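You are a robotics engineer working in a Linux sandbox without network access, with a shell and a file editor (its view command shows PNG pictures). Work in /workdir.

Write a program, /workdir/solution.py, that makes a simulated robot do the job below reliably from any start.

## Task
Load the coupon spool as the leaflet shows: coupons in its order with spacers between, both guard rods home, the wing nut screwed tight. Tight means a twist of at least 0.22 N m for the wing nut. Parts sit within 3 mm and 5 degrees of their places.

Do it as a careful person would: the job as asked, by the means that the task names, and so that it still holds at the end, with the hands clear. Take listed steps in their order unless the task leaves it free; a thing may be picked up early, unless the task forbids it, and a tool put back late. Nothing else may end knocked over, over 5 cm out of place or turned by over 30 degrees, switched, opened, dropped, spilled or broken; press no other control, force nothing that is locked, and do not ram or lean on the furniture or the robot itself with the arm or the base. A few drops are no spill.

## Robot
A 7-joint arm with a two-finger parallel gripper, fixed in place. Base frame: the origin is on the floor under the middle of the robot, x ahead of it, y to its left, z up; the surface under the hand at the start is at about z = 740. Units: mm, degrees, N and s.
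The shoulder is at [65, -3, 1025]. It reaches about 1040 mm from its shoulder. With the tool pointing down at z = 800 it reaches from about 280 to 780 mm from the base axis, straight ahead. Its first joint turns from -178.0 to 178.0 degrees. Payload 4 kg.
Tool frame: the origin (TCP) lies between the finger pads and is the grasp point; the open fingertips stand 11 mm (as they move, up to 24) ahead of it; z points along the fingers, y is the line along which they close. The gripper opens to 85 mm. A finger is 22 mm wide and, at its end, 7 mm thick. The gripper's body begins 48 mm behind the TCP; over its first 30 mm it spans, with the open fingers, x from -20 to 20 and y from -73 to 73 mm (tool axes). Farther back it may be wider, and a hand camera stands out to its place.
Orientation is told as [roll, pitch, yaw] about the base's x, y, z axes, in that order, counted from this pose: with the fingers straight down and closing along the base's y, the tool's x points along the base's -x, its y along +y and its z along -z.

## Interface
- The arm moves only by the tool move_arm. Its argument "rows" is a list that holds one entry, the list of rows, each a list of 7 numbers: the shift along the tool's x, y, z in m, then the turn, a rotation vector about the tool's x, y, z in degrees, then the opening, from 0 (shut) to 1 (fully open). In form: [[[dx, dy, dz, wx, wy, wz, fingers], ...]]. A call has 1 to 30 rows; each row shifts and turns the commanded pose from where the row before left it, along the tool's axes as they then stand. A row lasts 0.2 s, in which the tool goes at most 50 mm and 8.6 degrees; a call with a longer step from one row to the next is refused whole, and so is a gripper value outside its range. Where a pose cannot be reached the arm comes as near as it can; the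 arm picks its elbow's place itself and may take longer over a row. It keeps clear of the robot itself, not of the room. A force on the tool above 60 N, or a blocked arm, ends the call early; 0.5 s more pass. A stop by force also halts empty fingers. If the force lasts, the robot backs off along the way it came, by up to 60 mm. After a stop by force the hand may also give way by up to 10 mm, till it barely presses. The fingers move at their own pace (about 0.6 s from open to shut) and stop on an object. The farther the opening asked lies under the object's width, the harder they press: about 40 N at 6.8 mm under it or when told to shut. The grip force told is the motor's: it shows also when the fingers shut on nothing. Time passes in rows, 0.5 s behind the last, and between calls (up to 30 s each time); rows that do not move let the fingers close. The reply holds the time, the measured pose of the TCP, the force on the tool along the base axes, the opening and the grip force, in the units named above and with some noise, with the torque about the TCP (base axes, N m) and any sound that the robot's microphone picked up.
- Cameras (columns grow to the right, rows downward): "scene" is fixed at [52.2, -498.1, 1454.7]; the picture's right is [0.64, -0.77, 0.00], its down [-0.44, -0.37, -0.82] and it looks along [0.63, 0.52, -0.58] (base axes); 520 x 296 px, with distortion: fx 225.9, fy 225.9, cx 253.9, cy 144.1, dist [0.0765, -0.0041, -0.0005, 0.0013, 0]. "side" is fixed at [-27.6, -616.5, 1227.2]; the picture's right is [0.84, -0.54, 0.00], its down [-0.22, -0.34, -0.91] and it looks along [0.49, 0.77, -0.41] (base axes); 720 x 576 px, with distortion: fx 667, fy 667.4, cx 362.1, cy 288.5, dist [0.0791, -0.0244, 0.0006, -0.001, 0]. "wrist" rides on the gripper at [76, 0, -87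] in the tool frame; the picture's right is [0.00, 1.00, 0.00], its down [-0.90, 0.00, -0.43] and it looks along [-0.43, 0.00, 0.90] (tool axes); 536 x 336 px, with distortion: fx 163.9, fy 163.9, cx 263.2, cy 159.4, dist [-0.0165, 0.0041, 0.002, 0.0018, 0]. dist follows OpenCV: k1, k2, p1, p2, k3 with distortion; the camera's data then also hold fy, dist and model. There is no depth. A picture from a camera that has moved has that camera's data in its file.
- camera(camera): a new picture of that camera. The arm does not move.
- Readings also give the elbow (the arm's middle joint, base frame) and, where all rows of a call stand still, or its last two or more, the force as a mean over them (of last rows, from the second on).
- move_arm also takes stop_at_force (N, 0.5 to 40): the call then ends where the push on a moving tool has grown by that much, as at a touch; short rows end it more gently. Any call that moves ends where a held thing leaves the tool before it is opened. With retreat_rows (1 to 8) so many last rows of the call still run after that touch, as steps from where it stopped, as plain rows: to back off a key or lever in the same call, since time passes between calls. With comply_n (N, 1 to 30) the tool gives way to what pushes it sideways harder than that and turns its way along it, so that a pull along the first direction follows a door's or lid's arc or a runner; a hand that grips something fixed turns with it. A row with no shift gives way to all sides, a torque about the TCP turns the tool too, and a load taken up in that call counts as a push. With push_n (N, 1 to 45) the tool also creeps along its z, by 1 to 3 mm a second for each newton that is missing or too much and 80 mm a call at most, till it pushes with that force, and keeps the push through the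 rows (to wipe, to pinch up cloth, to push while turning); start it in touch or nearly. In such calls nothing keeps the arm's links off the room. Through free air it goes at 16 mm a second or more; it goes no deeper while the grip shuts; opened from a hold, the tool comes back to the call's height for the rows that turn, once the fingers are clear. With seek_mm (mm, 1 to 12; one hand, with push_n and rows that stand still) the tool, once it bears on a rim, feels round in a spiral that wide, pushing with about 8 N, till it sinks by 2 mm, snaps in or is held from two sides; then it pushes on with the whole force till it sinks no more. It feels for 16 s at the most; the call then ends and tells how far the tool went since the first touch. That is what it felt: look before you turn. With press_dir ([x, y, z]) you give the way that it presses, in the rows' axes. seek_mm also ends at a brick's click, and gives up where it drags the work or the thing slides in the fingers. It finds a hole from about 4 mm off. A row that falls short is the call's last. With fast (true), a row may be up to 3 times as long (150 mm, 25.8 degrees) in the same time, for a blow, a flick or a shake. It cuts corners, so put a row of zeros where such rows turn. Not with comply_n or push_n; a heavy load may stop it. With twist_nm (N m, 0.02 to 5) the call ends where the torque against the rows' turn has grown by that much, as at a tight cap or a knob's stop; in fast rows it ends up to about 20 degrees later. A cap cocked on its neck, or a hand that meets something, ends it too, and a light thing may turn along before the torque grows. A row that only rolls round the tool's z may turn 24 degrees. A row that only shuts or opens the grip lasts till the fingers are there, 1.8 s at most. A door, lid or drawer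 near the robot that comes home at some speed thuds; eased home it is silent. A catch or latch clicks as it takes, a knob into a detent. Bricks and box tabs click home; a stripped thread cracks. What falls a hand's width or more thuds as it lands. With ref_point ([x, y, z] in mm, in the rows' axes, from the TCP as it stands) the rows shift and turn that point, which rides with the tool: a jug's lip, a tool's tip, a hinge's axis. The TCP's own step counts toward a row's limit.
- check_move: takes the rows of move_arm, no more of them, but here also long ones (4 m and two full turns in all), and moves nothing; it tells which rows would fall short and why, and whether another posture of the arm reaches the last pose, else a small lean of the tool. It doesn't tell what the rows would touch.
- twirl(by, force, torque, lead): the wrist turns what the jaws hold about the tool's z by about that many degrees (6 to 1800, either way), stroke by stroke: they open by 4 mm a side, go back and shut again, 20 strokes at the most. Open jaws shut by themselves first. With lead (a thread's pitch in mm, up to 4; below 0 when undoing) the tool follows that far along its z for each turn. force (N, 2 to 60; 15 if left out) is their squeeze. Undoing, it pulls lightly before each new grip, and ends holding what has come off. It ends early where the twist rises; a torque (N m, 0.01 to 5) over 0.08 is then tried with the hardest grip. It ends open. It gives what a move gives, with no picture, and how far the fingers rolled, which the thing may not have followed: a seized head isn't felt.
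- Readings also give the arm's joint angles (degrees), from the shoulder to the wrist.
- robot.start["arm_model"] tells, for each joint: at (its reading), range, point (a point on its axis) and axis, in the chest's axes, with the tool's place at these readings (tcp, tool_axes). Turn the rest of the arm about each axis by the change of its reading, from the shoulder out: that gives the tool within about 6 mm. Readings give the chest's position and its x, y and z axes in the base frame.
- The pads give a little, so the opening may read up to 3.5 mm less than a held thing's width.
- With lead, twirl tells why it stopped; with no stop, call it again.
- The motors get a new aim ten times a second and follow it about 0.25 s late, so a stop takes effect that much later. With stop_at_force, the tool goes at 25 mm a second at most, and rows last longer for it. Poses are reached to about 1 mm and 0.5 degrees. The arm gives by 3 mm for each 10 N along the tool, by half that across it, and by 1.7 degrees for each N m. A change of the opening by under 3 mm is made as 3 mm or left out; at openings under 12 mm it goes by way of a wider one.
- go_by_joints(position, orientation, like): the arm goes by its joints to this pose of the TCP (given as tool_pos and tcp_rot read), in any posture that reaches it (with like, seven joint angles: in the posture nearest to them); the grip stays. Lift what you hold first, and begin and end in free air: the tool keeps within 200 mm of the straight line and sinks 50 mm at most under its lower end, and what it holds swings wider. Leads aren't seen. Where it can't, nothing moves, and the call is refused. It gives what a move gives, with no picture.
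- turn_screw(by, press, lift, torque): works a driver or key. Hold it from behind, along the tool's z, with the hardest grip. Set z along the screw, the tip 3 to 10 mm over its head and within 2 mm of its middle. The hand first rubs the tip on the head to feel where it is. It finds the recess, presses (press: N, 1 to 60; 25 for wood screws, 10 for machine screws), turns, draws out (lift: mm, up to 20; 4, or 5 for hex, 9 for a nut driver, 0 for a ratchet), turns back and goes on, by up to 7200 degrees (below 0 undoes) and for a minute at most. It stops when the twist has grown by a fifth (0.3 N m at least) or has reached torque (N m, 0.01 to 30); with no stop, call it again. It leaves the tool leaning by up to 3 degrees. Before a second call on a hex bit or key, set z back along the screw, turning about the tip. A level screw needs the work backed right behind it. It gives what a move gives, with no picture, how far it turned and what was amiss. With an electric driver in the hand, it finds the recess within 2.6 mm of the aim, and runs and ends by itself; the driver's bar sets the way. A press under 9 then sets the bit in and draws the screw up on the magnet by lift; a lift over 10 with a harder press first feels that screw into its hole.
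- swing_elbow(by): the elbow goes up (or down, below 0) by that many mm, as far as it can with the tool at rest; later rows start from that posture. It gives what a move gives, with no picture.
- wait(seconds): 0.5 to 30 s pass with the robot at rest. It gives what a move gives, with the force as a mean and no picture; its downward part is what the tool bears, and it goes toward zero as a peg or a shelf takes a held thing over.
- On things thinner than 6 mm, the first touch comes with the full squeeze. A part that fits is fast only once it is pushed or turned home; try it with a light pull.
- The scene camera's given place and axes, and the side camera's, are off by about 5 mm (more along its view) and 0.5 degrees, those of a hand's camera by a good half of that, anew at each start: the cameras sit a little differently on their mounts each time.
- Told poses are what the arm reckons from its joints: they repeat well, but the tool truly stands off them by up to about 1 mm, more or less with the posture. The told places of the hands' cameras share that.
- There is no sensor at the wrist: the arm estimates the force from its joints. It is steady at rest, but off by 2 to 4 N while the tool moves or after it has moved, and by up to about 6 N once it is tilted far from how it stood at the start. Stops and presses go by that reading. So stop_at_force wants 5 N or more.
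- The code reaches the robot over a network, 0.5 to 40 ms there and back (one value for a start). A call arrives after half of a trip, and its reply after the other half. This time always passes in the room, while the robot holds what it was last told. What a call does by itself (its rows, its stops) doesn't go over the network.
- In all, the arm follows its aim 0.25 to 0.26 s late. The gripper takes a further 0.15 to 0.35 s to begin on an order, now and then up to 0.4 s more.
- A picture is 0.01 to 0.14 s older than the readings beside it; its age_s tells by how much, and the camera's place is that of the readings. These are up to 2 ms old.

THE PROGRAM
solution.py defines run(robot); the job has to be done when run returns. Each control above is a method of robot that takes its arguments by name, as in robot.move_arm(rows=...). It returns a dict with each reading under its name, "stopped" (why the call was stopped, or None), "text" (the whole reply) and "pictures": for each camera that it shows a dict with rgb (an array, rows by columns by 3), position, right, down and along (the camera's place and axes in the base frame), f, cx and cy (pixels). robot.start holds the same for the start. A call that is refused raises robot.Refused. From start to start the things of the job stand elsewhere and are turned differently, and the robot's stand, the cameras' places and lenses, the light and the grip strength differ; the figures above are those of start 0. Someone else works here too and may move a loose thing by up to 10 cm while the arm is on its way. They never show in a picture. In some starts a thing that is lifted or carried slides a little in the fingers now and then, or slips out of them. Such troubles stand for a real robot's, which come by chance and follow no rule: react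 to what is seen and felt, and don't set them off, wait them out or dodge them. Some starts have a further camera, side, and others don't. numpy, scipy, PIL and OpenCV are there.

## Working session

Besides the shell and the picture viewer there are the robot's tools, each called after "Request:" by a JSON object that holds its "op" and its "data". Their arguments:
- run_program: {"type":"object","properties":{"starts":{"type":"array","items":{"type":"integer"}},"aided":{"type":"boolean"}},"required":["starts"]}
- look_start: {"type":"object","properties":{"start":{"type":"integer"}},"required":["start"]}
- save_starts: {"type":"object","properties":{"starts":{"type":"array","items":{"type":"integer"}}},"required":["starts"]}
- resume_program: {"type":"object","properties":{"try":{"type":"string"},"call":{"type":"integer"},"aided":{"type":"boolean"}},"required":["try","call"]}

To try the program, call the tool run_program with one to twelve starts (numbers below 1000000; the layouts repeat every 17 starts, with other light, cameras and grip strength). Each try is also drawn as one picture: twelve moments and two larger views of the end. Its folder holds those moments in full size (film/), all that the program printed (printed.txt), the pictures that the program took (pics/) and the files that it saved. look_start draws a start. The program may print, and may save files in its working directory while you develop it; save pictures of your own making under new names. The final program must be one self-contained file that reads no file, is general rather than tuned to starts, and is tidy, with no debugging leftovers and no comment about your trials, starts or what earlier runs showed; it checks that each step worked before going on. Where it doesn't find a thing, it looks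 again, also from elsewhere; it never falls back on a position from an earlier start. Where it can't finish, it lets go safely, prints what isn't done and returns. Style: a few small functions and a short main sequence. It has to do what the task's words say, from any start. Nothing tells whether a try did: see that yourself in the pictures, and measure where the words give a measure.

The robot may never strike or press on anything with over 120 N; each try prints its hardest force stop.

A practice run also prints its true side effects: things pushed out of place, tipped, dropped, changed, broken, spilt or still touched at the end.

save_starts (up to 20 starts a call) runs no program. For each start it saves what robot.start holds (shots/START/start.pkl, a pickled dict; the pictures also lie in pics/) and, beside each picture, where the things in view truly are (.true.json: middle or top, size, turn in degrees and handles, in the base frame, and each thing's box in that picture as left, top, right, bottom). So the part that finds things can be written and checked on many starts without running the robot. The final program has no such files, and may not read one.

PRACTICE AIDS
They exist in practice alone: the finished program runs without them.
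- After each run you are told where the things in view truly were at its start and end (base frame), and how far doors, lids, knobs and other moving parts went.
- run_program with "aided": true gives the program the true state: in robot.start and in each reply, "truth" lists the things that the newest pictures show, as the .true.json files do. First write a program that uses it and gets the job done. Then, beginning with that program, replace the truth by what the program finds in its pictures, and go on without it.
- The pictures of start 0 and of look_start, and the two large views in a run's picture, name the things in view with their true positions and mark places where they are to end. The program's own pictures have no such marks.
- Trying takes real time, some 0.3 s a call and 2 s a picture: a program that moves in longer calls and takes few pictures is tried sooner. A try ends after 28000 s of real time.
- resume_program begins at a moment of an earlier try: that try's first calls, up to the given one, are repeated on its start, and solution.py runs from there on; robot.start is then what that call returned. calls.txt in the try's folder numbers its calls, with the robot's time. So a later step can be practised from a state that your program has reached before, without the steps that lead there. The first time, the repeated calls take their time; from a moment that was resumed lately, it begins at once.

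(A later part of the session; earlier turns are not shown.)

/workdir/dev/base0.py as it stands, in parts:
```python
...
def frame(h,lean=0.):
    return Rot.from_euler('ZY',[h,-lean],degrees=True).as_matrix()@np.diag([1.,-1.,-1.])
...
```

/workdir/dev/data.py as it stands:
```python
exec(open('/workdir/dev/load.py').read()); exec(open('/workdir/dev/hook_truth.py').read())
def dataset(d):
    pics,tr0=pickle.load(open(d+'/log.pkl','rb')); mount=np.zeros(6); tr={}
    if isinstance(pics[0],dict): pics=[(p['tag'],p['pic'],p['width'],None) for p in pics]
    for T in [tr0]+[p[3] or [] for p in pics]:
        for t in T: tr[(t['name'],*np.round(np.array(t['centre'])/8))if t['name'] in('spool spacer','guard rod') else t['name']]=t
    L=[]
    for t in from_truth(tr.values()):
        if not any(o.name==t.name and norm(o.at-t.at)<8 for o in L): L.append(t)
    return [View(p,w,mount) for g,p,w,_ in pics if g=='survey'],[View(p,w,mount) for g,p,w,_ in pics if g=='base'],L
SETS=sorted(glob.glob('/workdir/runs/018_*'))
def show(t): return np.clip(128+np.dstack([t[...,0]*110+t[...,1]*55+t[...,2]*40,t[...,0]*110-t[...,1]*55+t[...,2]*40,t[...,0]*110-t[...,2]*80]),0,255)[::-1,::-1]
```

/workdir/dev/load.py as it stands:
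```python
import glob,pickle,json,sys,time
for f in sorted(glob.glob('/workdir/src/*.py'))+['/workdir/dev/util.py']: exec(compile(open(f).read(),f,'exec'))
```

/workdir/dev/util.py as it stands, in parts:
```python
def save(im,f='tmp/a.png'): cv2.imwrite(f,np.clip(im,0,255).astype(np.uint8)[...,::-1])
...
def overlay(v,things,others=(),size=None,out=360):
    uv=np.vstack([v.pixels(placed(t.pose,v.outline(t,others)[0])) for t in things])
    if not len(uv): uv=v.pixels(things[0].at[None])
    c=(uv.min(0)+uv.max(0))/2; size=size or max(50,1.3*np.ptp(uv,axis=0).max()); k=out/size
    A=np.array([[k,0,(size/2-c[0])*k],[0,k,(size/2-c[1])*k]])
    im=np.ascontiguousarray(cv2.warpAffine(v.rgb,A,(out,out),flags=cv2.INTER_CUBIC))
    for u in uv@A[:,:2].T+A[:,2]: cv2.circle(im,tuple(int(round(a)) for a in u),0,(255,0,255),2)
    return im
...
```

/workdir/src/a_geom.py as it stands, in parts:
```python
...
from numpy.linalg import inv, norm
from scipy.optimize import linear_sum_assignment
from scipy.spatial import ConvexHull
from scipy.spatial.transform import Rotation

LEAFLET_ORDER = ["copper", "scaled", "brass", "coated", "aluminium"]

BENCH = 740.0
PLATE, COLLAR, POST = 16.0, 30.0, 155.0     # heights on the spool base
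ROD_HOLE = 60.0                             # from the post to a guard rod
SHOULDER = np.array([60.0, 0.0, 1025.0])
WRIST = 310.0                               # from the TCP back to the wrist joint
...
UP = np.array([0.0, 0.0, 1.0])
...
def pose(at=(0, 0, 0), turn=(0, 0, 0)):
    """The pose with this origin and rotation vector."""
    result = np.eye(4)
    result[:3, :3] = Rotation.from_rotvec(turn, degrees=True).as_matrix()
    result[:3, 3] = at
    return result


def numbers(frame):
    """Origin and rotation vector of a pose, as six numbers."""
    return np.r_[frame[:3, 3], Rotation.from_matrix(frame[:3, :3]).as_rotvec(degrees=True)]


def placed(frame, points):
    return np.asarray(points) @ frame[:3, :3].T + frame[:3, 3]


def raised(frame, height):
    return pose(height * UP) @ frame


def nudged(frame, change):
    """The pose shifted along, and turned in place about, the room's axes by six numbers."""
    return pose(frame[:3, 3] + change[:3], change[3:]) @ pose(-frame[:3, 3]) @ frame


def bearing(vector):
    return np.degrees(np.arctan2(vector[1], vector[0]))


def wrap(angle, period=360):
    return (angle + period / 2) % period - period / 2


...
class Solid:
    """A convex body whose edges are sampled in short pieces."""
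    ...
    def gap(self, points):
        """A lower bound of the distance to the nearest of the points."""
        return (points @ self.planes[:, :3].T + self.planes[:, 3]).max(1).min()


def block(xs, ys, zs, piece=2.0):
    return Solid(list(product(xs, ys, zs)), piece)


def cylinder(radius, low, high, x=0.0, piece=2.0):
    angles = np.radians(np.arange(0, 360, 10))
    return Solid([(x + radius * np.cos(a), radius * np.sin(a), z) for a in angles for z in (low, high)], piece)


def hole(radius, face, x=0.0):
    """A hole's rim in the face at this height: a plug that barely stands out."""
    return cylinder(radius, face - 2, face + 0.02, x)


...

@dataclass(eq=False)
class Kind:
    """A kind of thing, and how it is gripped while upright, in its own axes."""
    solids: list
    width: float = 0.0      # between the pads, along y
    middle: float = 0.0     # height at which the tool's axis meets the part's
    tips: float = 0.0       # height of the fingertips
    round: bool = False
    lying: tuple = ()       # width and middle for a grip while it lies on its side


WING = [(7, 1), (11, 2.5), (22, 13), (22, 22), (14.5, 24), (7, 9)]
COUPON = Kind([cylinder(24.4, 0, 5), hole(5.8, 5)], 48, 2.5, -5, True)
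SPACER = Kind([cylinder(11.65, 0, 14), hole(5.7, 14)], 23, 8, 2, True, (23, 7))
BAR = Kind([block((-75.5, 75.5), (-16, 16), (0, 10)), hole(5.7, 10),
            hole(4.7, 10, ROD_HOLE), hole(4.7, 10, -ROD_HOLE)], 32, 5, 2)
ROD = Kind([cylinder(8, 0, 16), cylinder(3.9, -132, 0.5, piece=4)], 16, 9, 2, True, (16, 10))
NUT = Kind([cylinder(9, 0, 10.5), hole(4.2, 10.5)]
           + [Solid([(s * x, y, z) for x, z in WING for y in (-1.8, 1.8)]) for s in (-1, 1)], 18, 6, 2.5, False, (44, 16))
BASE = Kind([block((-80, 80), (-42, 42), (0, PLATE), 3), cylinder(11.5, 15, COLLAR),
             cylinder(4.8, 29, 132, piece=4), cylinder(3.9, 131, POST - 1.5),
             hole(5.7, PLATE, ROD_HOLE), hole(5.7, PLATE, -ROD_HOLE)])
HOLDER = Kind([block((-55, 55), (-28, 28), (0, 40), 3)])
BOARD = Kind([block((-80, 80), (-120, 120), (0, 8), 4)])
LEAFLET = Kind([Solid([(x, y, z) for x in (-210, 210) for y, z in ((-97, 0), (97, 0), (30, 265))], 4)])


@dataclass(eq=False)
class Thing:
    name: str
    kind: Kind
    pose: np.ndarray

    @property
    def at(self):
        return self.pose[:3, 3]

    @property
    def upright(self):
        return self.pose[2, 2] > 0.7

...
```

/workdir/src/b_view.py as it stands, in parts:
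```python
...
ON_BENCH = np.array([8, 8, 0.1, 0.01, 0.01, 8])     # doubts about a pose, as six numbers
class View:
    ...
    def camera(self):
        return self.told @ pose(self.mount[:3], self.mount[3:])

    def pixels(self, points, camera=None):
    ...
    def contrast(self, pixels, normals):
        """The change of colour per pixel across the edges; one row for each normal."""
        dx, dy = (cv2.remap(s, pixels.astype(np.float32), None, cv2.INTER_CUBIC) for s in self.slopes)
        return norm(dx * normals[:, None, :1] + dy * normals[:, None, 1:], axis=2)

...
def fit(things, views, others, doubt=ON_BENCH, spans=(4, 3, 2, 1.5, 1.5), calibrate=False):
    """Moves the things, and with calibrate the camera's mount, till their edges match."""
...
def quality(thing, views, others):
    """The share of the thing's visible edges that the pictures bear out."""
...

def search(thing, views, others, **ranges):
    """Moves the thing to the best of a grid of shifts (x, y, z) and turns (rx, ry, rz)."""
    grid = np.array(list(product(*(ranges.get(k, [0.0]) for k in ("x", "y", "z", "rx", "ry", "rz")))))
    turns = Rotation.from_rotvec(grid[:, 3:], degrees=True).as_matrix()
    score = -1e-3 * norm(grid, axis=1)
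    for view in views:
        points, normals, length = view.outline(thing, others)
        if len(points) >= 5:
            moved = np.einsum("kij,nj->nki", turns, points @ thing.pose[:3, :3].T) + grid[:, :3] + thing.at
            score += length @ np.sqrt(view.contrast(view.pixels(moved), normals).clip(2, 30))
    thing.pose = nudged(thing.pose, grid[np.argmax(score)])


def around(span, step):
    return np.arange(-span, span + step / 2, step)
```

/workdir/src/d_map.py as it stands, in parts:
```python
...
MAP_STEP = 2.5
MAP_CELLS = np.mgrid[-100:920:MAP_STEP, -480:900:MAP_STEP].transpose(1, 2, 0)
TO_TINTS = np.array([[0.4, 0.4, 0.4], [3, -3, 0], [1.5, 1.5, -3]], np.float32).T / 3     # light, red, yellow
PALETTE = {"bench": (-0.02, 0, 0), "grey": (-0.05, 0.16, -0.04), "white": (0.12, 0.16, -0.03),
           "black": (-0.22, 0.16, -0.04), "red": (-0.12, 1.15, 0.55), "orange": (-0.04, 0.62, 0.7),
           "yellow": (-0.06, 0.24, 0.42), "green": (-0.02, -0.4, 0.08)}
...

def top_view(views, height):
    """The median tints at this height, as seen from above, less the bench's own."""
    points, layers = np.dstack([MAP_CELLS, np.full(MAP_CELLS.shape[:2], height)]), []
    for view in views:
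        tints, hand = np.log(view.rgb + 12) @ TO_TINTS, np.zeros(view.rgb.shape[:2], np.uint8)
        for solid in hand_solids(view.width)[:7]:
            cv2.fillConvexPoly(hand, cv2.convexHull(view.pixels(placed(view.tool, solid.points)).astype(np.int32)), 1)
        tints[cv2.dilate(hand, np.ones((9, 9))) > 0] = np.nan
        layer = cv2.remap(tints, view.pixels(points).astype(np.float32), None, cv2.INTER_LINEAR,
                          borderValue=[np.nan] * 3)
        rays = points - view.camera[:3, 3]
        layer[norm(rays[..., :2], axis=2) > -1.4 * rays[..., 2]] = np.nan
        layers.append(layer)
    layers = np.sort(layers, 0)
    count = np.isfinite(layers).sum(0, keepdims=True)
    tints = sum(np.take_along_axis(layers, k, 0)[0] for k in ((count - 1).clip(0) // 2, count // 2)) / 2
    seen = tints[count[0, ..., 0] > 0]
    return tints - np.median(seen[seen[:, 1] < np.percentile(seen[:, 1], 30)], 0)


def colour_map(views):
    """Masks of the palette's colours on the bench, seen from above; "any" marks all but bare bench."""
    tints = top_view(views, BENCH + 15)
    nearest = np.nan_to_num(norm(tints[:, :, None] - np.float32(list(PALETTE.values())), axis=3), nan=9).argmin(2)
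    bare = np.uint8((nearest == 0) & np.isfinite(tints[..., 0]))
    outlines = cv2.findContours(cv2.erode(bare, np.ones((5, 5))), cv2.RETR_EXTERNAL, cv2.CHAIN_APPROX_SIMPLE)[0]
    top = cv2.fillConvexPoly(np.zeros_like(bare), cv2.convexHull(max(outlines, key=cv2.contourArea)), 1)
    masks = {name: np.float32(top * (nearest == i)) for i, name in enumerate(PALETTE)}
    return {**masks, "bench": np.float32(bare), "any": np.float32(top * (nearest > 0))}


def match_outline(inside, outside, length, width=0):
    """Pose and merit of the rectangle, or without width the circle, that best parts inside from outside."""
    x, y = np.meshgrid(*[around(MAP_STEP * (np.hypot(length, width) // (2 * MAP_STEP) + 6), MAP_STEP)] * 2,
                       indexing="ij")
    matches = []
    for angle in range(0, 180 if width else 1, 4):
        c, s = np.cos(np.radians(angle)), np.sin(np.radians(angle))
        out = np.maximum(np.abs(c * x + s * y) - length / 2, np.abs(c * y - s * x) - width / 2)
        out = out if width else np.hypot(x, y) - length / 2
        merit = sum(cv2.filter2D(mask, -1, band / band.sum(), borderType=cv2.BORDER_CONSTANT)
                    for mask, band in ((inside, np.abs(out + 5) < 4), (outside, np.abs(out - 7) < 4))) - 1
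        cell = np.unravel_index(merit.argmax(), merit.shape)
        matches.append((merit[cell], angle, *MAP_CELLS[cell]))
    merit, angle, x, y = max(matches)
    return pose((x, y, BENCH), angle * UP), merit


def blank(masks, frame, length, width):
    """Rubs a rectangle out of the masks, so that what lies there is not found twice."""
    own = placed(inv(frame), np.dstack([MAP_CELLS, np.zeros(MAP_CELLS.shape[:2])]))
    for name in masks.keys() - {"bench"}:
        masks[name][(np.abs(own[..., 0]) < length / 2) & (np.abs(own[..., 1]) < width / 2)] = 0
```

```bash
cd /workdir && python3 - <<'E'
s=open('src/a_geom.py').read()
a=s.index('@dataclass(eq=False)\nclass Kind'); 
s=s[:a]+'''@dataclass(eq=False)
class Kind:
    """A kind of thing in its own axes; z runs along its hole or shaft."""
    solids: list
    colour: str
    size: tuple             # its outline from above: length and width, or a diameter
    holds: tuple = ()       # each: width, height of the pads, depth of the fingertips, ways to close
    thick: float = 0.0      # what it adds to the stack
    round: bool = False
    lying: tuple = ()       # if it can lie on its side: on what radius, and the height of its middle


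ANY_WAY, ACROSS, ALONG = range(0, 360, 15), (90, 270), (0, 180)
WING = [(7, 1), (11, 2.5), (22, 13), (22, 22), (14.5, 24), (7, 9)]
KINDS = {
    name: Kind([cylinder(24.4, 0, 5), hole(5.8, 5)], colour, (48,), [(48, 2.5, 8, ANY_WAY)], 5, True)
    for name, colour in LEAFLET_ORDER.items()
} | {
    "spacer": Kind([cylinder(11.65, 0, 14), hole(5.7, 14)], "white", (23,), [(23, 7, 5.5, ANY_WAY)], 14, True, (11.5, 7)),
    "bar": Kind([block((-75.5, 75.5), (-16, 16), (0, 10)), hole(5.7, 10), hole(4.7, 10, ROD_HOLE),
                 hole(4.7, 10, -ROD_HOLE)], "red", (152, 32), [(32, 5, 3.5, ACROSS)], 10),
    "rod": Kind([cylinder(8, 0, 16), cylinder(3.9, -SHAFT, 0.5, piece=4)], "black", (17,),
                [(16, 9, 7, ANY_WAY)], 0, True, (8, 8)),
    "nut": Kind([cylinder(9, 0, 10.5), hole(4.2, 10.5)]
                + [Solid([(s * x, y, z) for x, z in WING for y in (-1.8, 1.8)]) for s in (-1, 1)], "yellow", (20,),
                [(18, 6, 3, ACROSS), (44, 17.5, 8, ALONG)], 0, False, (9, 9)),
    "base": Kind([block((-80, 80), (-42, 42), (0, PLATE), 3), cylinder(11.5, 15, COLLAR),
                  cylinder(4.8, 29, 132, piece=4), cylinder(3.9, 131, POST - 1.5),
                  hole(5.7, PLATE, ROD_HOLE), hole(5.7, PLATE, -ROD_HOLE)], "any", (160, 84)),
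    "holder": Kind([block((-55, 55), (-28, 28), (0, 40), 3)], "any", (116, 64)),
    "board": Kind([block((-120, 120), (-80, 80), (0, 8), 4)], "any", (240, 160)),
    "leaflet": Kind([Solid([(x, y, z) for x in (-210, 210) for y, z in ((-8, 0), (186, 0), (119, 265))], 4)],
                    "any", (420, 20)),
}


@dataclass(eq=False)
class Thing:
    name: str
    pose: np.ndarray

    @property
    def kind(self):
        return KINDS[self.name]

    @property
    def at(self):
        return self.pose[:3, 3]

    @property
    def upright(self):
        return self.pose[2, 2] > 0.7


def points_of(solids, frame):
    return placed(frame, np.vstack([s.points for s in solids]))


def gap_between(solids, frame, thing):
    """The clearance between a thing and these solids, which stand at frame."""
    between = inv(thing.pose) @ frame
    mine, its = points_of(solids, between), points_of(thing.kind.solids, inv(between))[::3]
    return min([s.gap(mine) for s in thing.kind.solids] + [s.gap(its) for s in solids])


def floor_under(point, things):
    """The height of the bench, or of the board or base where the point lies over one."""
    plates = [t for t in things if t.name in ("board", "base")
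              if (np.abs(placed(inv(t.pose), point)[:2]) < np.divide(t.kind.size, 2)).all()]
    return BENCH + max([t.kind.solids[0].points[:, 2].max() for t in plates], default=0)

'''
s=s.replace('LEAFLET_ORDER = ["copper", "scaled", "brass", "coated", "aluminium"]','''# The coupons with their colours, from the bottom up as the leaflet shows them.
LEAFLET_ORDER = {"copper": "orange", "scaled": "black", "brass": "yellow", "coated": "green", "aluminium": "white"}
STEPS = [name for coupon in LEAFLET_ORDER for name in (coupon, "spacer")] + ["bar", "rod", "rod", "nut"]''')
s=s.replace('''ROD_HOLE = 60.0                             # from the post to a guard rod
''','''ROD_HOLE, SHAFT = 60.0, 132.0               # from the post to a guard rod; the length under its head
PEG, HOLDER_SLOT = 22.0, (30.0, 0, 136.0)   # where coupons and rods are kept
''')
s=s.replace('from scipy.optimize import linear_sum_assignment\n','')
s=s.replace('''def raised(frame''','''def around(span, step):
    return np.arange(-span, span + step / 2, step)


def raised(frame''')
open('src/a_geom.py','w').write(s)

s=open('src/b_view.py').read()
a=s.index('def search(')
s=s[:a]+'''def search(thing, views, others, heading=0.0, **ranges):
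    """Moves the thing to the best of a grid of shifts (x, y, z) and turns (rx, ry, rz), x towards heading.

    Returns how much the pictures speak for it there.
    """
    grid = np.array(list(product(*(ranges.get(k, [0.0]) for k in ("x", "y", "z", "rx", "ry", "rz")))))
    grid = placed(pose(turn=heading * UP), grid.reshape(-1, 2, 3)).reshape(-1, 6)
    turns = Rotation.from_rotvec(grid[:, 3:], degrees=True).as_matrix()
    score = -1e-3 * norm(grid, axis=1)
    for view in views:
        points, normals, length = view.outline(thing, others)
        if len(points) >= 5:
            moved = np.einsum("kij,nj->nki", turns, points @ thing.pose[:3, :3].T) + grid[:, :3] + thing.at
            score += length @ (np.sqrt(view.contrast(view.pixels(moved), normals).clip(2, 30)) - 2.8)
    thing.pose = nudged(thing.pose, grid[np.argmax(score)])
    return score.max()


def locate(thing, views, others, reach, guesses=()):
    """Measures a resting thing within reach of its pose, or of the best guess. Returns the quality."""
    trials = [Thing(thing.name, guess) for guess in list(guesses) or [thing.pose]]
    others, shifts, scores = [t for t in others if t is not thing], around(reach, max(0.5, reach / 6)), []
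    for trial in trials:
        turns = [0] if trial.kind.round and trial.upright else around(min(reach, 6), 2)
        scores.append(search(trial, views, others, x=shifts, y=shifts, rz=turns))
    best = trials[np.argmax(scores)]
    tilt = 3 if best.name == "rod" or not best.upright else 0
    fit([best], views, others, ON_BENCH + [0, 0, 0, tilt, tilt, 0], (3, 2, 1.5, 1.5))
    thing.pose = best.pose
    return quality(best, views, others)


def resting_poses(thing, floor):
    """The ways in which a part may stand or lie on this floor about where it is."""
    kind = thing.kind
    if not kind.lying:
        return [raised(thing.pose, floor - thing.at[2])]
    radius, middle = kind.lying
    spot = np.r_[placed(thing.pose, middle * UP)[:2], floor]
    standing = [] if thing.name == "rod" else [0] if kind.round else range(0, 180, 15)
    return [pose(spot, turn * UP) for turn in standing] + [
        pose(spot + radius * UP, turn * UP) @ pose(turn=(90, 0, 0)) @ pose(-middle * UP) for turn in ANY_WAY]
'''
open('src/b_view.py','w').write(s)

s=open('src/d_map.py').read()
a=s.index('PALETTE ='); b=s.index('def top_view')
s=s[:a]+'''PALETTE = [("bench", -0.02, 0, 0), ("grey", -0.05, 0.16, -0.04), ("white", 0.12, 0.16, -0.03),
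           ("black", -0.22, 0.16, -0.04), ("red", -0.12, 1.15, 0.55), ("orange", -0.04, 0.6, 0.7),
           ("yellow", -0.16, 0.22, 0.33), ("yellow", 0.06, 0.3, 0.68), ("green", -0.02, -0.4, 0.08)]


'''+s[b:s.index('def colour_map')]+'''def colour_map(views):
    """The name of the colour in each cell of the bench top; "" off the bench."""
    tints = top_view(views, BENCH + 15)
    unlike = norm(tints[:, :, None] - np.float32([entry[1:] for entry in PALETTE]), axis=3)
    colours = np.array([entry[0] for entry in PALETTE])[np.nan_to_num(unlike).argmin(2)]
    colours[np.isnan(tints[..., 0])] = ""
    bare = cv2.erode(np.uint8(colours == "bench"), np.ones((5, 5)))
    outline = max(cv2.findContours(bare, cv2.RETR_EXTERNAL, cv2.CHAIN_APPROX_SIMPLE)[0], key=cv2.contourArea)
    top = cv2.dilate(cv2.fillConvexPoly(bare * 0, cv2.convexHull(outline), 1), np.ones((5, 5)))
    return np.where(top, colours, "")


def best_outline(colours, free, kind):
    """Pose and merit of the spot where the kind's outline best parts its colour from others."""
    own = ~np.isin(colours, ["", "bench"]) if kind.colour == "any" else colours == kind.colour
    inside, outside = np.float32(own & free), np.float32(~own & (colours != ""))
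    offsets = around(MAP_STEP * (norm(kind.size) // (2 * MAP_STEP) + 6), MAP_STEP)
    cells, matches = np.dstack(np.meshgrid(offsets, offsets, 0, indexing="ij")), []
    for angle in range(0, 180, 4) if len(kind.size) == 2 else [0]:
        spots = np.abs(placed(pose(turn=-angle * UP), cells)[..., :2])
        beyond = (spots - np.divide(kind.size, 2)).max(2) if len(kind.size) == 2 else norm(spots, axis=2) - kind.size[0] / 2
        within, rim = (cv2.filter2D(mask, -1, band / band.sum(), borderType=cv2.BORDER_CONSTANT) for mask, band
                       in ((inside, np.abs(beyond + 5) < 4), (outside, np.abs(beyond - 7) < 4)))
        merit = within * rim ** 3
        cell = np.unravel_index(merit.argmax(), merit.shape)
        matches.append((merit[cell], angle, *MAP_CELLS[cell]))
    merit, angle, x, y = max(matches)
    return pose((x, y, BENCH), angle * UP), merit


def footprint(thing):
    """The cells that the thing covers, with a margin."""
    corners = (points_of(thing.kind.solids, thing.pose)[:, :2] - MAP_CELLS[0, 0]) / MAP_STEP
    mask = np.zeros(MAP_CELLS.shape[:2], np.uint8)
    cv2.fillConvexPoly(mask, cv2.convexHull(corners[:, ::-1].round().astype(np.int32)), 1)
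    return cv2.dilate(mask, np.ones((7, 7))) > 0


def nearest_views(views, thing):
    return sorted(views, key=lambda view: norm(view.camera[:3, 3] - thing.at))[:4]


def find_one(name, views, colours, found):
    """The likeliest thing of this name that is not among those found, or None."""
    for holder in [t for t in found if t.name == "holder" and name == "rod"]:
        for side in (-1, 1):
            rod = Thing(name, holder.pose @ pose(np.multiply(HOLDER_SLOT, (side, 1, 1))))
            if all(norm(t.at - rod.at) > 20 for t in found) and locate(rod, nearest_views(views, rod), found, 6) > 0.5:
                return rod
    taken = [footprint(t) for t in found if t.name != "board"]
    spot, merit = best_outline(colours, ~np.any(taken, 0), KINDS[name])
    thing = Thing(name, spot if spot[:3, 1] @ spot[:3, 3] > 0 else spot @ pose(turn=180 * UP))
    floors = [floor_under(thing.at, found) if thing.kind.holds else BENCH] + [BENCH + PEG] * (name in LEAFLET_ORDER)
    guesses = [guess for floor in floors for guess in resting_poses(thing, floor)]
    support = locate(thing, nearest_views(views, thing), found, 9, guesses)
    return thing if merit + support > 0.5 else None


def find_things(views, names):
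    colours, found = colour_map(views), []
    for name in names:
        thing = find_one(name, views, colours, found)
        found += [thing] if thing else []
    return found
'''
open('src/d_map.py','w').write(s)
E
cat > dev/hook_truth.py <<'E'
import pickle
def from_truth(tr):
    out=[]
    for t in tr:
        w=t['name'].split(); n=w[0] if w[-1]=='coupon' else w[-1]
        if n not in KINDS: continue
        z=t['foot_top_z'][0]+(132 if n=='rod' else 0)
        p=pose((*t['centre'][:2],z),t['yaw']*UP)
        if t['tilt']>45 and n=='nut': p=pose(t['centre'],t['yaw']*UP)@pose(turn=(90,0,0))@pose(-12*UP)
        if n=='leaflet':
            if p[:3,1]@p[:3,3]<0: p=p@pose(turn=180*UP)
            p=p@pose((0,-89,0))
        out.append(Thing(n,p))
    return out
E
mkdir -p old && mv src/e_cell.py src/f_steps.py old/
cat > tmp/t.py <<'E'
exec(open('dev/data.py').read())
from multiprocessing import Pool
cv2.setNumThreads(1)
_bo=best_outline;_lo=locate;LOG=[]
def best_outline(c,f,k):
    p,m=_bo(c,f,k); LOG.append(m); return p,m
def locate(t,*a):
    q=_lo(t,*a); LOG.append((t,q)); return q
def one(d):
    S,B,L=dataset(d); t0=time.time(); V=S+B
    F=find_things(S,['base','board','bar'])
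    fit(F,V,F,spans=(6,4,3,2,1.5,1.5,1.5),calibrate=True); LOG.clear()
    F=find_things(S,['base','board','holder','leaflet','bar']+list(LEAFLET_ORDER)+['spacer']*6+['rod']*3+['nut']*2)
    o=[];m=0
    for x in LOG:
        if not isinstance(x,tuple): m=x; continue
        t,q=x; c=[l for l in L if l.name==t.name]
        e='?'
        if c:
            l=min(c,key=lambda l:norm(l.at-t.at)); e=f'{norm(l.at-t.at):.0f}'
            if not t.kind.round: e+=f'/{wrap(bearing(l.pose[:3,0])-bearing(t.pose[:3,0]),180):.0f}'
            if l.upright!=t.upright: e+='!'
        o.append(f'{t.name[:3]} {m*100:.0f},{q*100:.0f} {e}'); m=0
    return d[-2:]+' '+'|'.join(o)+f' {time.time()-t0:.0f}s '+str(S[0].mount.round(1))
with Pool(6) as p:
    for r in p.map(one,SETS+sorted(glob.glob('runs/006_*'))): print(r)
E
nproc; python3 tmp/t.py
```

```text
2
24 bas 100,85 2/0|boa 95,86 1/-90|hol 40,19 313/-62|lea 38,19 ?|bar 66,40 425/51|cop 98,90 1|sca 46,88 82|bra 78,91 1|coa 100,92 2|alu 47,33 429|spa 87,91 1|spa 87,89 1|spa 87,88 1|spa 87,89 1|spa 85,87 2|spa 51,44 272!|rod 0,15 333|rod 0,18 264|rod 72,35 131!|rod 0,15 333|rod 0,18 264|rod 54,24 131!|rod 0,15 333|rod 0,18 264|rod 53,28 271!|nut 56,42 468/83|nut 46,39 417/27 130s [ 2.4  0.2  0.1 -0.4 -0.  -0.3]
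25 bas 100,80 2/0|boa 83,64 2/-90|hol 40,29 373/26|lea 34,16 ?|bar 40,28 460/-11|cop 99,95 2|sca 39,61 1|bra 53,89 2|coa 100,93 2|alu 99,89 2|spa 94,85 1|spa 92,82 1|spa 92,85 2|spa 92,83 1|spa 87,88 1|spa 54,53 256!|rod 0,17 362|rod 0,26 346|rod 97,22 137!|rod 0,17 362|rod 0,26 346|rod 67,29 133!|rod 0,17 362|rod 0,26 346|rod 45,16 129!|nut 55,42 326/-8!|nut 50,45 385/27 128s [-1.4 -1.6  1.7 -0.2 -0.1 -0.2]
26 bas 99,89 0/0|boa 86,81 0/90|hol 40,23 370/18|lea 28,15 478/-8|bar 33,32 516/-20|cop 93,92 0|sca 39,99 84|bra 65,100 0|coa 99,100 1|alu 40,34 666|spa 87,82 1|spa 85,86 1|spa 85,86 0|spa 83,90 0|spa 81,89 1|spa 53,54 234!|rod 0,11 366|rod 0,20 333|rod 75,29 129!|rod 0,11 366|rod 0,20 333|rod 49,45 287!|rod 0,11 366|rod 0,20 333|rod 27,45 133!|nut 62,48 230/-81|nut 57,40 178/5! 127s [-0.5 -1.9 -5.1 -0.1  0.1  0.1]
27 bas 99,72 1/-0|boa 92,64 1/90|hol 44,36 284/53|lea 35,15 745/11|bar 67,98 1/0|cop 97,100 0|sca 81,65 1|bra 56,100 1|coa 92,98 0|alu 79,99 1|spa 92,82 1|spa 88,86 1|spa 81,84 1|spa 80,88 0|spa 76,87 0|spa 55,2 519!|rod 0,6 262|rod 0,0 259|rod 80,29 240!|rod 0,6 262|rod 0,0 259|rod 53,18 129!|rod 0,6 262|rod 0,0 259|rod 52,47 270!|nut 64,70 1/-2|nut 49,44 434/-52! 130s [-0.9  1.  -1.5 -0.2  0.2  0. ]
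28 bas 100,86 1/0|boa 91,72 1/90|hol 80,81 0/-0|lea 39,12 718/16|bar 74,93 1/0|cop 97,99 0|sca 40,26 508|bra 55,100 1|coa 99,99 1|alu 98,100 1|spa 92,86 0|spa 90,90 1|spa 88,88 0|spa 87,89 0|spa 83,89 1|spa 50,51 253!|rod 0,86 2|rod 0,84 2|rod 96,32 289!|nut 78,38 221/56|nut 69,76 1/2 118s [ 2.2 -3.3  0.1 -0.1  0.1 -0.1]
29 bas 98,84 1/-0|boa 89,59 1/90|hol 46,78 0/0|lea 33,19 748/2|bar 73,89 1/0|cop 97,94 0|sca 45,87 84|bra 69,93 0|coa 100,90 1|alu 47,37 408|spa 90,88 0|spa 90,80 1|spa 89,81 1|spa 87,82 1|spa 85,86 1|spa 59,25 302!|rod 0,87 2|rod 0,86 2|rod 48,47 231!|nut 67,66 0/1|nut 57,35 529/-84 116s [-0.5  1.9  2.4  0.2 -0.   0.2]
30 bas 96,78 2/0|boa 90,68 3/90|hol 40,25 373/-22|lea 23,25 336/75|bar 37,34 422/-19|cop 91,97 2|sca 42,24 646|bra 67,100 2|coa 94,100 2|alu 100,99 2|spa 90,87 2|spa 90,91 2|spa 88,86 2|spa 88,87 1|spa 85,89 2|spa 37,44 471!|rod 0,39 386|rod 0,26 350|rod 52,16 134!|rod 0,39 386|rod 0,26 350|rod 51,34 133!|rod 0,39 386|rod 0,26 350|rod 48,34 333!|nut 44,40 418/-74|nut 25,50 5/-4 116s [-0.6  2.3 -0.5 -0.2  0.1  0.1]
31 bas 99,89 1/-0|boa 95,82 1/-89|hol 40,23 529/-27|lea 32,19 ?|bar 37,34 602/7|cop 97,97 2|sca 47,94 84|bra 51,99 1|coa 100,94 1|alu 31,27 873|spa 88,89 1|spa 85,87 0|spa 83,88 1|spa 83,89 1|spa 81,91 1|spa 35,56 388!|rod 0,22 539|rod 0,21 490|rod 92,45 138!|rod 0,22 539|rod 0,21 490|rod 60,32 134!|rod 0,22 539|rod 0,21 490|rod 41,26 131!|nut 53,46 18/16!|nut 46,47 340/21! 125s [ 2.6  1.2 -4.7  0.1 -0.1 -0.1]
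32 bas 99,87 1/-0|boa 93,74 1/90|hol 41,21 386/3|lea 32,15 703/-4|bar 38,34 408/-37|cop 100,92 1|sca 45,91 84|bra 67,94 0|coa 100,94 1|alu 35,35 495|spa 90,89 2|spa 90,83 1|spa 89,83 1|spa 89,87 1|spa 88,87 1|spa 55,43 285!|rod 0,9 380|rod 0,14 376|rod 84,38 283!|rod 0,9 380|rod 0,14 376|rod 61,21 136!|rod 0,9 380|rod 0,14 376|rod 58,21 137!|nut 55,47 451/-45|nut 53,39 375/-44 123s [ 0.8 -2.9  1.3 -0.1 -0.2 -0.2]
33 bas 98,87 0/0|boa 94,84 0/90|hol 46,83 0/0|lea 35,13 602/7|bar 78,97 1/0|cop 95,90 1|sca 47,91 84|bra 79,91 1|coa 100,90 1|alu 41,37 584|spa 87,87 1|spa 85,91 0|spa 85,87 1|spa 83,85 1|spa 83,88 0|spa 54,49 220!|rod 0,90 1|rod 0,92 2|rod 73,45 341!|nut 65,73 0/1|nut 58,34 297/14! 112s [-3.2  0.4  1.2 -0.3 -0.1 -0.3]
34 bas 100,83 1/0|boa 93,73 1/90|hol 92,82 1/0|lea 24,16 287/-90|bar 89,96 1/-0|cop 96,98 1|sca 38,67 1|bra 68,97 0|coa 99,97 0|alu 96,96 0|spa 87,90 0|spa 85,100 1|spa 85,88 0|spa 85,90 1|spa 83,86 0|spa 60,23 525!|rod 0,87 2|rod 0,90 1|rod 45,30 288!|nut 64,45 345/77!|nut 59,75 1/0 106s [ 3.  -3.5 -0.6 -0.2  0.3 -0. ]
18 bas 97,85 1/-0|boa 88,78 1/90|hol 40,31 ?|lea 24,12 ?|bar 43,65 495/1|cop 60,96 1|sca 39,31 494|bra 79,91 1|coa 100,94 1|alu 99,91 1|spa 85,90 1|spa 83,88 1|spa 83,79 1|spa 81,83 1|spa 79,87 1|spa 50,47 262!|rod 0,26 380|rod 0,22 333|rod 62,49 134!|rod 0,26 380|rod 0,22 333|rod 48,58 460!|rod 0,26 380|rod 0,22 333|rod 40,51 285!|nut 57,78 0/0|nut 52,49 276/-37 112s [ 1.6  0.9 -5.6 -0.2  0.  -0. ]
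19 bas 98,80 1/0|boa 92,71 ?|hol 75,76 2/0|lea 23,18 ?|bar 93,98 2/0|cop 100,96 2|sca 43,11 706|bra 77,95 2|coa 100,91 2|alu 100,95 2|spa 88,91 2|spa 87,83 1|spa 85,87 1|spa 81,89 1|spa 80,84 2|spa 40,50 285!|rod 0,72 2|rod 0,90 2|rod 88,64 288!|nut 59,25 295/9!|nut 55,32 332/51! 80s [ 1.6 -0.6 -8.8 -0.4  0.2  0.1]
20 bas 93,77 1/-0|boa 83,69 ?|hol 57,78 1/-0|lea 37,20 ?|bar 80,92 0/-1|cop 96,92 1|sca 82,59 1|bra 68,92 1|coa 90,93 1|alu 45,35 541|spa 87,82 0|spa 85,77 0|spa 80,85 1|spa 76,86 1|spa 70,86 1|spa 51,56 340!|rod 0,75 2|rod 0,87 2|rod 80,3 180!|nut 76,58 285/77|nut 64,73 0/-2 80s [-1.2  1.4 -0.7 -0.1  0.1 -0. ]
21 bas 99,77 1/-0|boa 87,58 1/90|hol 41,25 ?|lea 28,13 ?|bar 43,55 373/86|cop 92,98 0|sca 56,56 2|bra 60,97 0|coa 99,96 1|alu 86,95 0|spa 96,82 1|spa 94,78 1|spa 90,77 0|spa 90,79 0|spa 89,81 1|spa 55,47 320!|rod 0,15 377|rod 0,15 355|rod 72,22 134!|rod 0,15 377|rod 0,15 355|rod 64,24 135!|rod 0,15 377|rod 0,15 355|rod 45,19 130!|nut 75,63 1/-2|nut 64,52 417/77 88s [ 2.8 -4.8  3.2  0.1 -0.2 -0. ]
22 bas 100,85 1/0|boa 87,74 1/-90|hol 40,18 ?|lea 33,14 ?|bar 50,43 526/-18|cop 99,98 1|sca 49,58 0|bra 68,97 1|coa 97,94 1|alu 92,91 1|spa 90,81 1|spa 89,80 1|spa 88,88 1|spa 87,85 1|spa 81,88 1|spa 52,37 260|rod 0,19 374|rod 0,25 357|rod 77,69 170!|rod 0,19 374|rod 0,25 357|rod 65,49 132!|rod 0,19 374|rod 0,25 357|rod 44,30 131!|nut 71,47 346/-55|nut 63,71 0/0 82s [-0.2 -2.   7.3 -0.3 -0.1  0.2]
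23 bas 99,79 1/-0|boa 90,64 ?|hol 51,69 ?|lea 23,24 431/-80|bar 91,90 1/-1|cop 97,98 1|sca 49,64 1|bra 67,94 0|coa 100,93 1|alu 99,91 1|spa 92,79 1|spa 92,81 1|spa 90,76 1|spa 90,82 1|spa 83,80 1|spa 57,48 307!|rod 0,68 1|rod 0,84 1|rod 59,76 262!|nut 73,29 194/20|nut 61,37 414/43 81s [-0.1 -0.4  0.2 -0.2  0.3  0.1]
```

```bash
cd /workdir && python3 - <<'E'
s=open('src/d_map.py').read()
s=s[:s.index('def colour_map')]+'''def colour_map(views):
    """A mask for each colour on the bench top, seen from above; "any" is all but the bare bench."""
    tints = top_view(views, BENCH + 15)
    unlike = [norm(tints - np.float32(tint), axis=2) for _, *tint in PALETTE]
    masks = {entry[0]: np.zeros(tints.shape[:2], bool) for entry in PALETTE}
    for (colour, *_), here in zip(PALETTE, unlike == np.min(unlike, 0)):
        masks[colour] |= here
    bare = cv2.erode(np.uint8(masks["bench"]), np.ones((5, 5)))
    outline = max(cv2.findContours(bare, cv2.RETR_EXTERNAL, cv2.CHAIN_APPROX_SIMPLE)[0], key=cv2.contourArea)
    top = grown(cv2.fillConvexPoly(bare * 0, cv2.convexHull(outline), 1), 5) & np.isfinite(tints[..., 0])
    return {colour: mask & top for colour, mask in {**masks, "any": ~masks["bench"]}.items()}


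def grown(mask, margin):
    return cv2.dilate(np.uint8(mask), np.ones((int(2 * margin / MAP_STEP) + 1,) * 2)) > 0


def footprints(things, margin):
    """The cells that the things cover."""
    mask = np.zeros(MAP_CELLS.shape[:2], np.uint8)
    for thing in things:
        corners = (points_of(thing.kind.solids, thing.pose)[:, :2] - MAP_CELLS[0, 0]) / MAP_STEP
        cv2.fillConvexPoly(mask, cv2.convexHull(corners[:, ::-1].round().astype(np.int32)), 1)
    return grown(mask, margin)


def likely_spots(inside, outside, size):
    """The three poses, with their merits, at which an outline of this size best parts the two masks."""
    offsets = around(MAP_STEP * (norm(size) // (2 * MAP_STEP) + 6), MAP_STEP)
    cells, half, merits = np.dstack(np.meshgrid(offsets, offsets, 0, indexing="ij")), np.divide(size, 2), []
    for angle in range(0, 180 if len(size) == 2 else 1, 5):
        spots = np.abs(placed(pose(turn=-angle * UP), cells)[..., :2])
        beyond = (spots - half).max(2) if len(size) == 2 else norm(spots, axis=2) - half
        merits.append(sum(cv2.filter2D(np.float32(mask), -1, band / band.sum(), borderType=cv2.BORDER_CONSTANT)
                          for mask, band in ((inside, np.abs(beyond + 5) < 4), (outside, np.abs(beyond - 7) < 4))) - 1)
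    merit, angles = np.max(merits, 0), 5 * np.argmax(merits, 0)
    for _ in range(3):
        cell = np.unravel_index(merit.argmax(), merit.shape)
        spot = pose((*MAP_CELLS[cell], BENCH), angles[cell] * UP)
        yield spot if spot[:3, 1] @ spot[:3, 3] > 0 else spot @ pose(turn=180 * UP), merit[cell]
        merit[norm(MAP_CELLS - MAP_CELLS[cell], axis=2) < 20] = -1


def nearest_views(views, thing):
    return sorted(views, key=lambda view: norm(view.camera[:3, 3] - thing.at))[:3]


def find_one(name, views, masks, found):
    """The likeliest thing of this name that is not among those found, or None."""
    for holder, side in product([t for t in found if t.name == "holder" and name == "rod"], (-1, 1)):
        rod = Thing(name, holder.pose @ pose(np.multiply(HOLDER_SLOT, (side, 1, 1))))
        if all(norm(t.at - rod.at) > 20 for t in found) and locate(rod, nearest_views(views, rod), found, 6) > 0.5:
            return rod
    kind, coupon, best, least = KINDS[name], name in LEAFLET_ORDER, None, 0.8
    inside = masks[kind.colour] & ~footprints([t for t in found if t.name != "board"], 8)
    outside = ~masks[kind.colour] if coupon else masks["bench"] | masks["grey"] & bool(kind.holds)
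    for spot, merit in likely_spots(inside, outside, kind.size):
        thing = Thing(name, spot)
        floors = [BENCH + PEG] * coupon + [floor_under(thing.at, found) if kind.holds else BENCH]
        guesses = [guess for floor in floors for guess in resting_poses(thing, floor)]
        support = locate(thing, nearest_views(views, thing), found, 9, guesses) if merit > 0.15 else 0
        if merit + support > least:
            best, least = thing, merit + support
        if support > 0.65:
            break
    return best


def find_things(views, masks, names):
    found = []
    for name in names:
        found += filter(None, [find_one(name, views, masks, found)])
    return found
'''
open('src/d_map.py','w').write(s)
s=open('src/b_view.py').read()
a=s.index('    trials = [Thing'); b=s.index('    tilt = 3 if')
s=s[:a]+'''    others, trials = [t for t in others if t is not thing], [Thing(thing.name, g) for g in guesses or [thing.pose]]
    shifts = around(reach, reach / 5)
    turns = around(reach, 2) if len(trials) == 1 or thing.name == "rod" else [0]
    best = max(trials, key=lambda t: search(t, views, others, x=shifts, y=shifts,
                                            rz=[0] if t.kind.round and t.upright else turns))
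'''+s[b:]
open('src/b_view.py','w').write(s)
s=open('src/a_geom.py').read()
s=s.replace('"any", (116, 64)','"any", (114, 60)').replace('(-120, 120), (-80, 80)','(-120, 120), (-80, 80)')
open('src/a_geom.py','w').write(s)
E
cat > tmp/t.py <<'E'
import os; os.environ['OMP_NUM_THREADS']=os.environ['OPENBLAS_NUM_THREADS']='1'
exec(open('dev/data.py').read())
from multiprocessing import Pool
cv2.setNumThreads(1)
_bo=likely_spots;_lo=locate;_f=find_one;LOG=[];OUT=[]
def likely_spots(*a):
    for p,m in _bo(*a): LOG.append(f'{m*100:.0f}'); yield p,m
def locate(t,*a):
    q=_lo(t,*a); LOG.append(f'q{q*100:.0f}'); return q
def find_one(n,*a):
    LOG.clear(); t=_f(n,*a); c=[l for l in L if l.name==n]; e='?' if t else '-'
    if c and t:
        l=min(c,key=lambda l:norm(l.at-t.at)); e=f'{norm(l.at-t.at):.0f}'
        if not t.kind.round and n!='board': e+=f'/{wrap(bearing(l.pose[:3,0])-bearing(t.pose[:3,0]),180):.0f}'
        if l.upright!=t.upright: e+='!'
    if len(LOG)>2 or not t or (c and norm(l.at-t.at)>3) or n in('leaflet','nut','holder') or '!' in e: OUT.append(f'{n[:3]} {",".join(LOG)} e{e}')
    return t
def one(d):
    global L
    S,B,L=dataset(d); t0=time.time(); V=S+B
    F=find_things(S,colour_map(S),['base','board','bar'])
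    fit(F,V,F,spans=(6,4,3,2,1.5,1.5,1.5),calibrate=True); OUT.clear(); t1=time.time()
    F=find_things(S,colour_map(S),['base','board','holder','leaflet','bar']+list(LEAFLET_ORDER)+['spacer']*5+['rod']*2+['nut'])
    return d[-2:]+' '+' | '.join(OUT)+f' {t1-t0:.0f}+{time.time()-t1:.0f}s '
with Pool(2) as p:
    for r in p.map(one,SETS+sorted(glob.glob('runs/006_*'))): print(r)
E
python3 tmp/t.py
```

```text
24 hol 61,q86 e2/0 | lea 53,q89 e? | sca 74,q63,46,q29,46,q92 e82 | alu 31,q32,30,q27,24,q28 e- | nut 82,q72 e2/1 4+7s 
25 boa 83,q63,50,q55,48,q52 e2 | hol 64,q69 e1/0 | lea 47,q76 e? | sca 73,q58,45,q31,41,q25 e1 | nut 71,q74 e2/4 4+7s 
26 hol 64,q87 e1/1 | lea 42,q89 e3/0 | nut 74,q90 e1/0 4+7s 
27 hol 65,q66 e1/0 | lea 44,q59,41,q39,39,q43 e2/0 | nut 84,q66 e1/4 4+7s 
28 hol 83,q82 e0/-0 | lea 39,q16,39,q18,37,q12 e- | nut 87,q80 e0/2 4+7s 
29 hol 68,q81 e0/0 | lea 44,q88 e4/0 | sca 75,q57,47,q34,45,q88 e84 | alu 34,q26,34,q26,28,q20 e- | nut 86,q60,38,q31,31,q31 e1/7 4+7s 
30 boa 88,q71 e3 | hol 58,q76 e2/0 | lea 44,q62,43,q34,41,q39 e4/0 | nut 73,q68 e2/-6 4+7s 
31 hol 63,q84 e1/0 | lea 47,q69 e? | nut 74,q48,62,q91 e2/-0 4+8s 
32 hol 62,q79 e1/-0 | lea 38,q75 e3/-0 | sca 68,q65,45,q95 e84 | alu 34,q28,33,q24,33,q15 e- | rod q86 e3 | nut 76,q85 e2/-2 4+7s 
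33 hol 68,q80 e0/0 | lea 45,q83 e3/-0 | nut 81,q70 e0/3 4+7s 
34 hol 89,q80 e1/1 | lea 49,q56,47,q41,45,q40 e2/0 | nut 77,q70 e1/-3 4+7s 
18 hol 60,q86 e? | lea 54,q77 e? | nut 77,q81 e1/-1 4+7s 
19 hol 88,q76 e2/0 | lea 46,q81 e? | nut 71,q67 e2/2 4+7s 
20 boa 89,q62,52,q43,52,q37 e? | hol 73,q78 e1/-0 | lea 50,q79 e? | sca 93,q45,41,q30,39,q28 e1 | nut 87,q70 e0/-3 4+7s 
21 boa 89,q57,55,q36,53,q36 e2 | hol 65,q78 e? | lea 54,q90 e? | sca 83,q58,45,q42,18,q30 e2 | nut 91,q65 e1/-2 5+7s 
22 hol 56,q85 e? | lea 49,q93 e? | sca 79,q54,52,q40,31,q31 e0 | nut 86,q70 e0/0 5+7s 
23 hol 68,q67 e? | lea 51,q56,48,q50,47,q52 e0/-0 | sca 80,q61,49,q34,39,q35 e1 | nut 82,q68 e1/-1 4+7s 
```

```bash
cd /workdir && cp tmp/t.py dev/test_find.py && cat > tmp/t2.py <<'E'
exec(open('dev/data.py').read())
S,B,L=dataset(SETS[4]); M=colour_map(S); l=[t for t in L if t.name=='leaflet'][0]
for p,m in likely_spots(M['any'],M['bench'],(420,20)): print(m,numbers(inv(l.pose)@p))
for p,m in likely_spots(M['white'],M['bench'],(420,20)): print(m,numbers(inv(l.pose)@p))
save(grid([cv2.resize(overlay(v,[l],size=500,out=500),None,fx=1,fy=1) for v in nearest_views(S,l)],3))
E
python3 tmp/t2.py
```

```text
0.3892511 [ 1.74 -2.48  0.    0.    0.    2.  ]
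0.38473392 [ 595.56 -424.41    0.      0.      0.    -13.  ]
0.37954402 [ 617.56 -431.3     0.      0.      0.    -13.  ]
0.23836756 [ 631.07 -514.25    0.      0.      0.    -13.  ]
0.22433865 [ 610.4  -509.48    0.      0.      0.    -13.  ]
0.2139163 [ 104.01 -227.47    0.      0.      0.    -43.  ]
```

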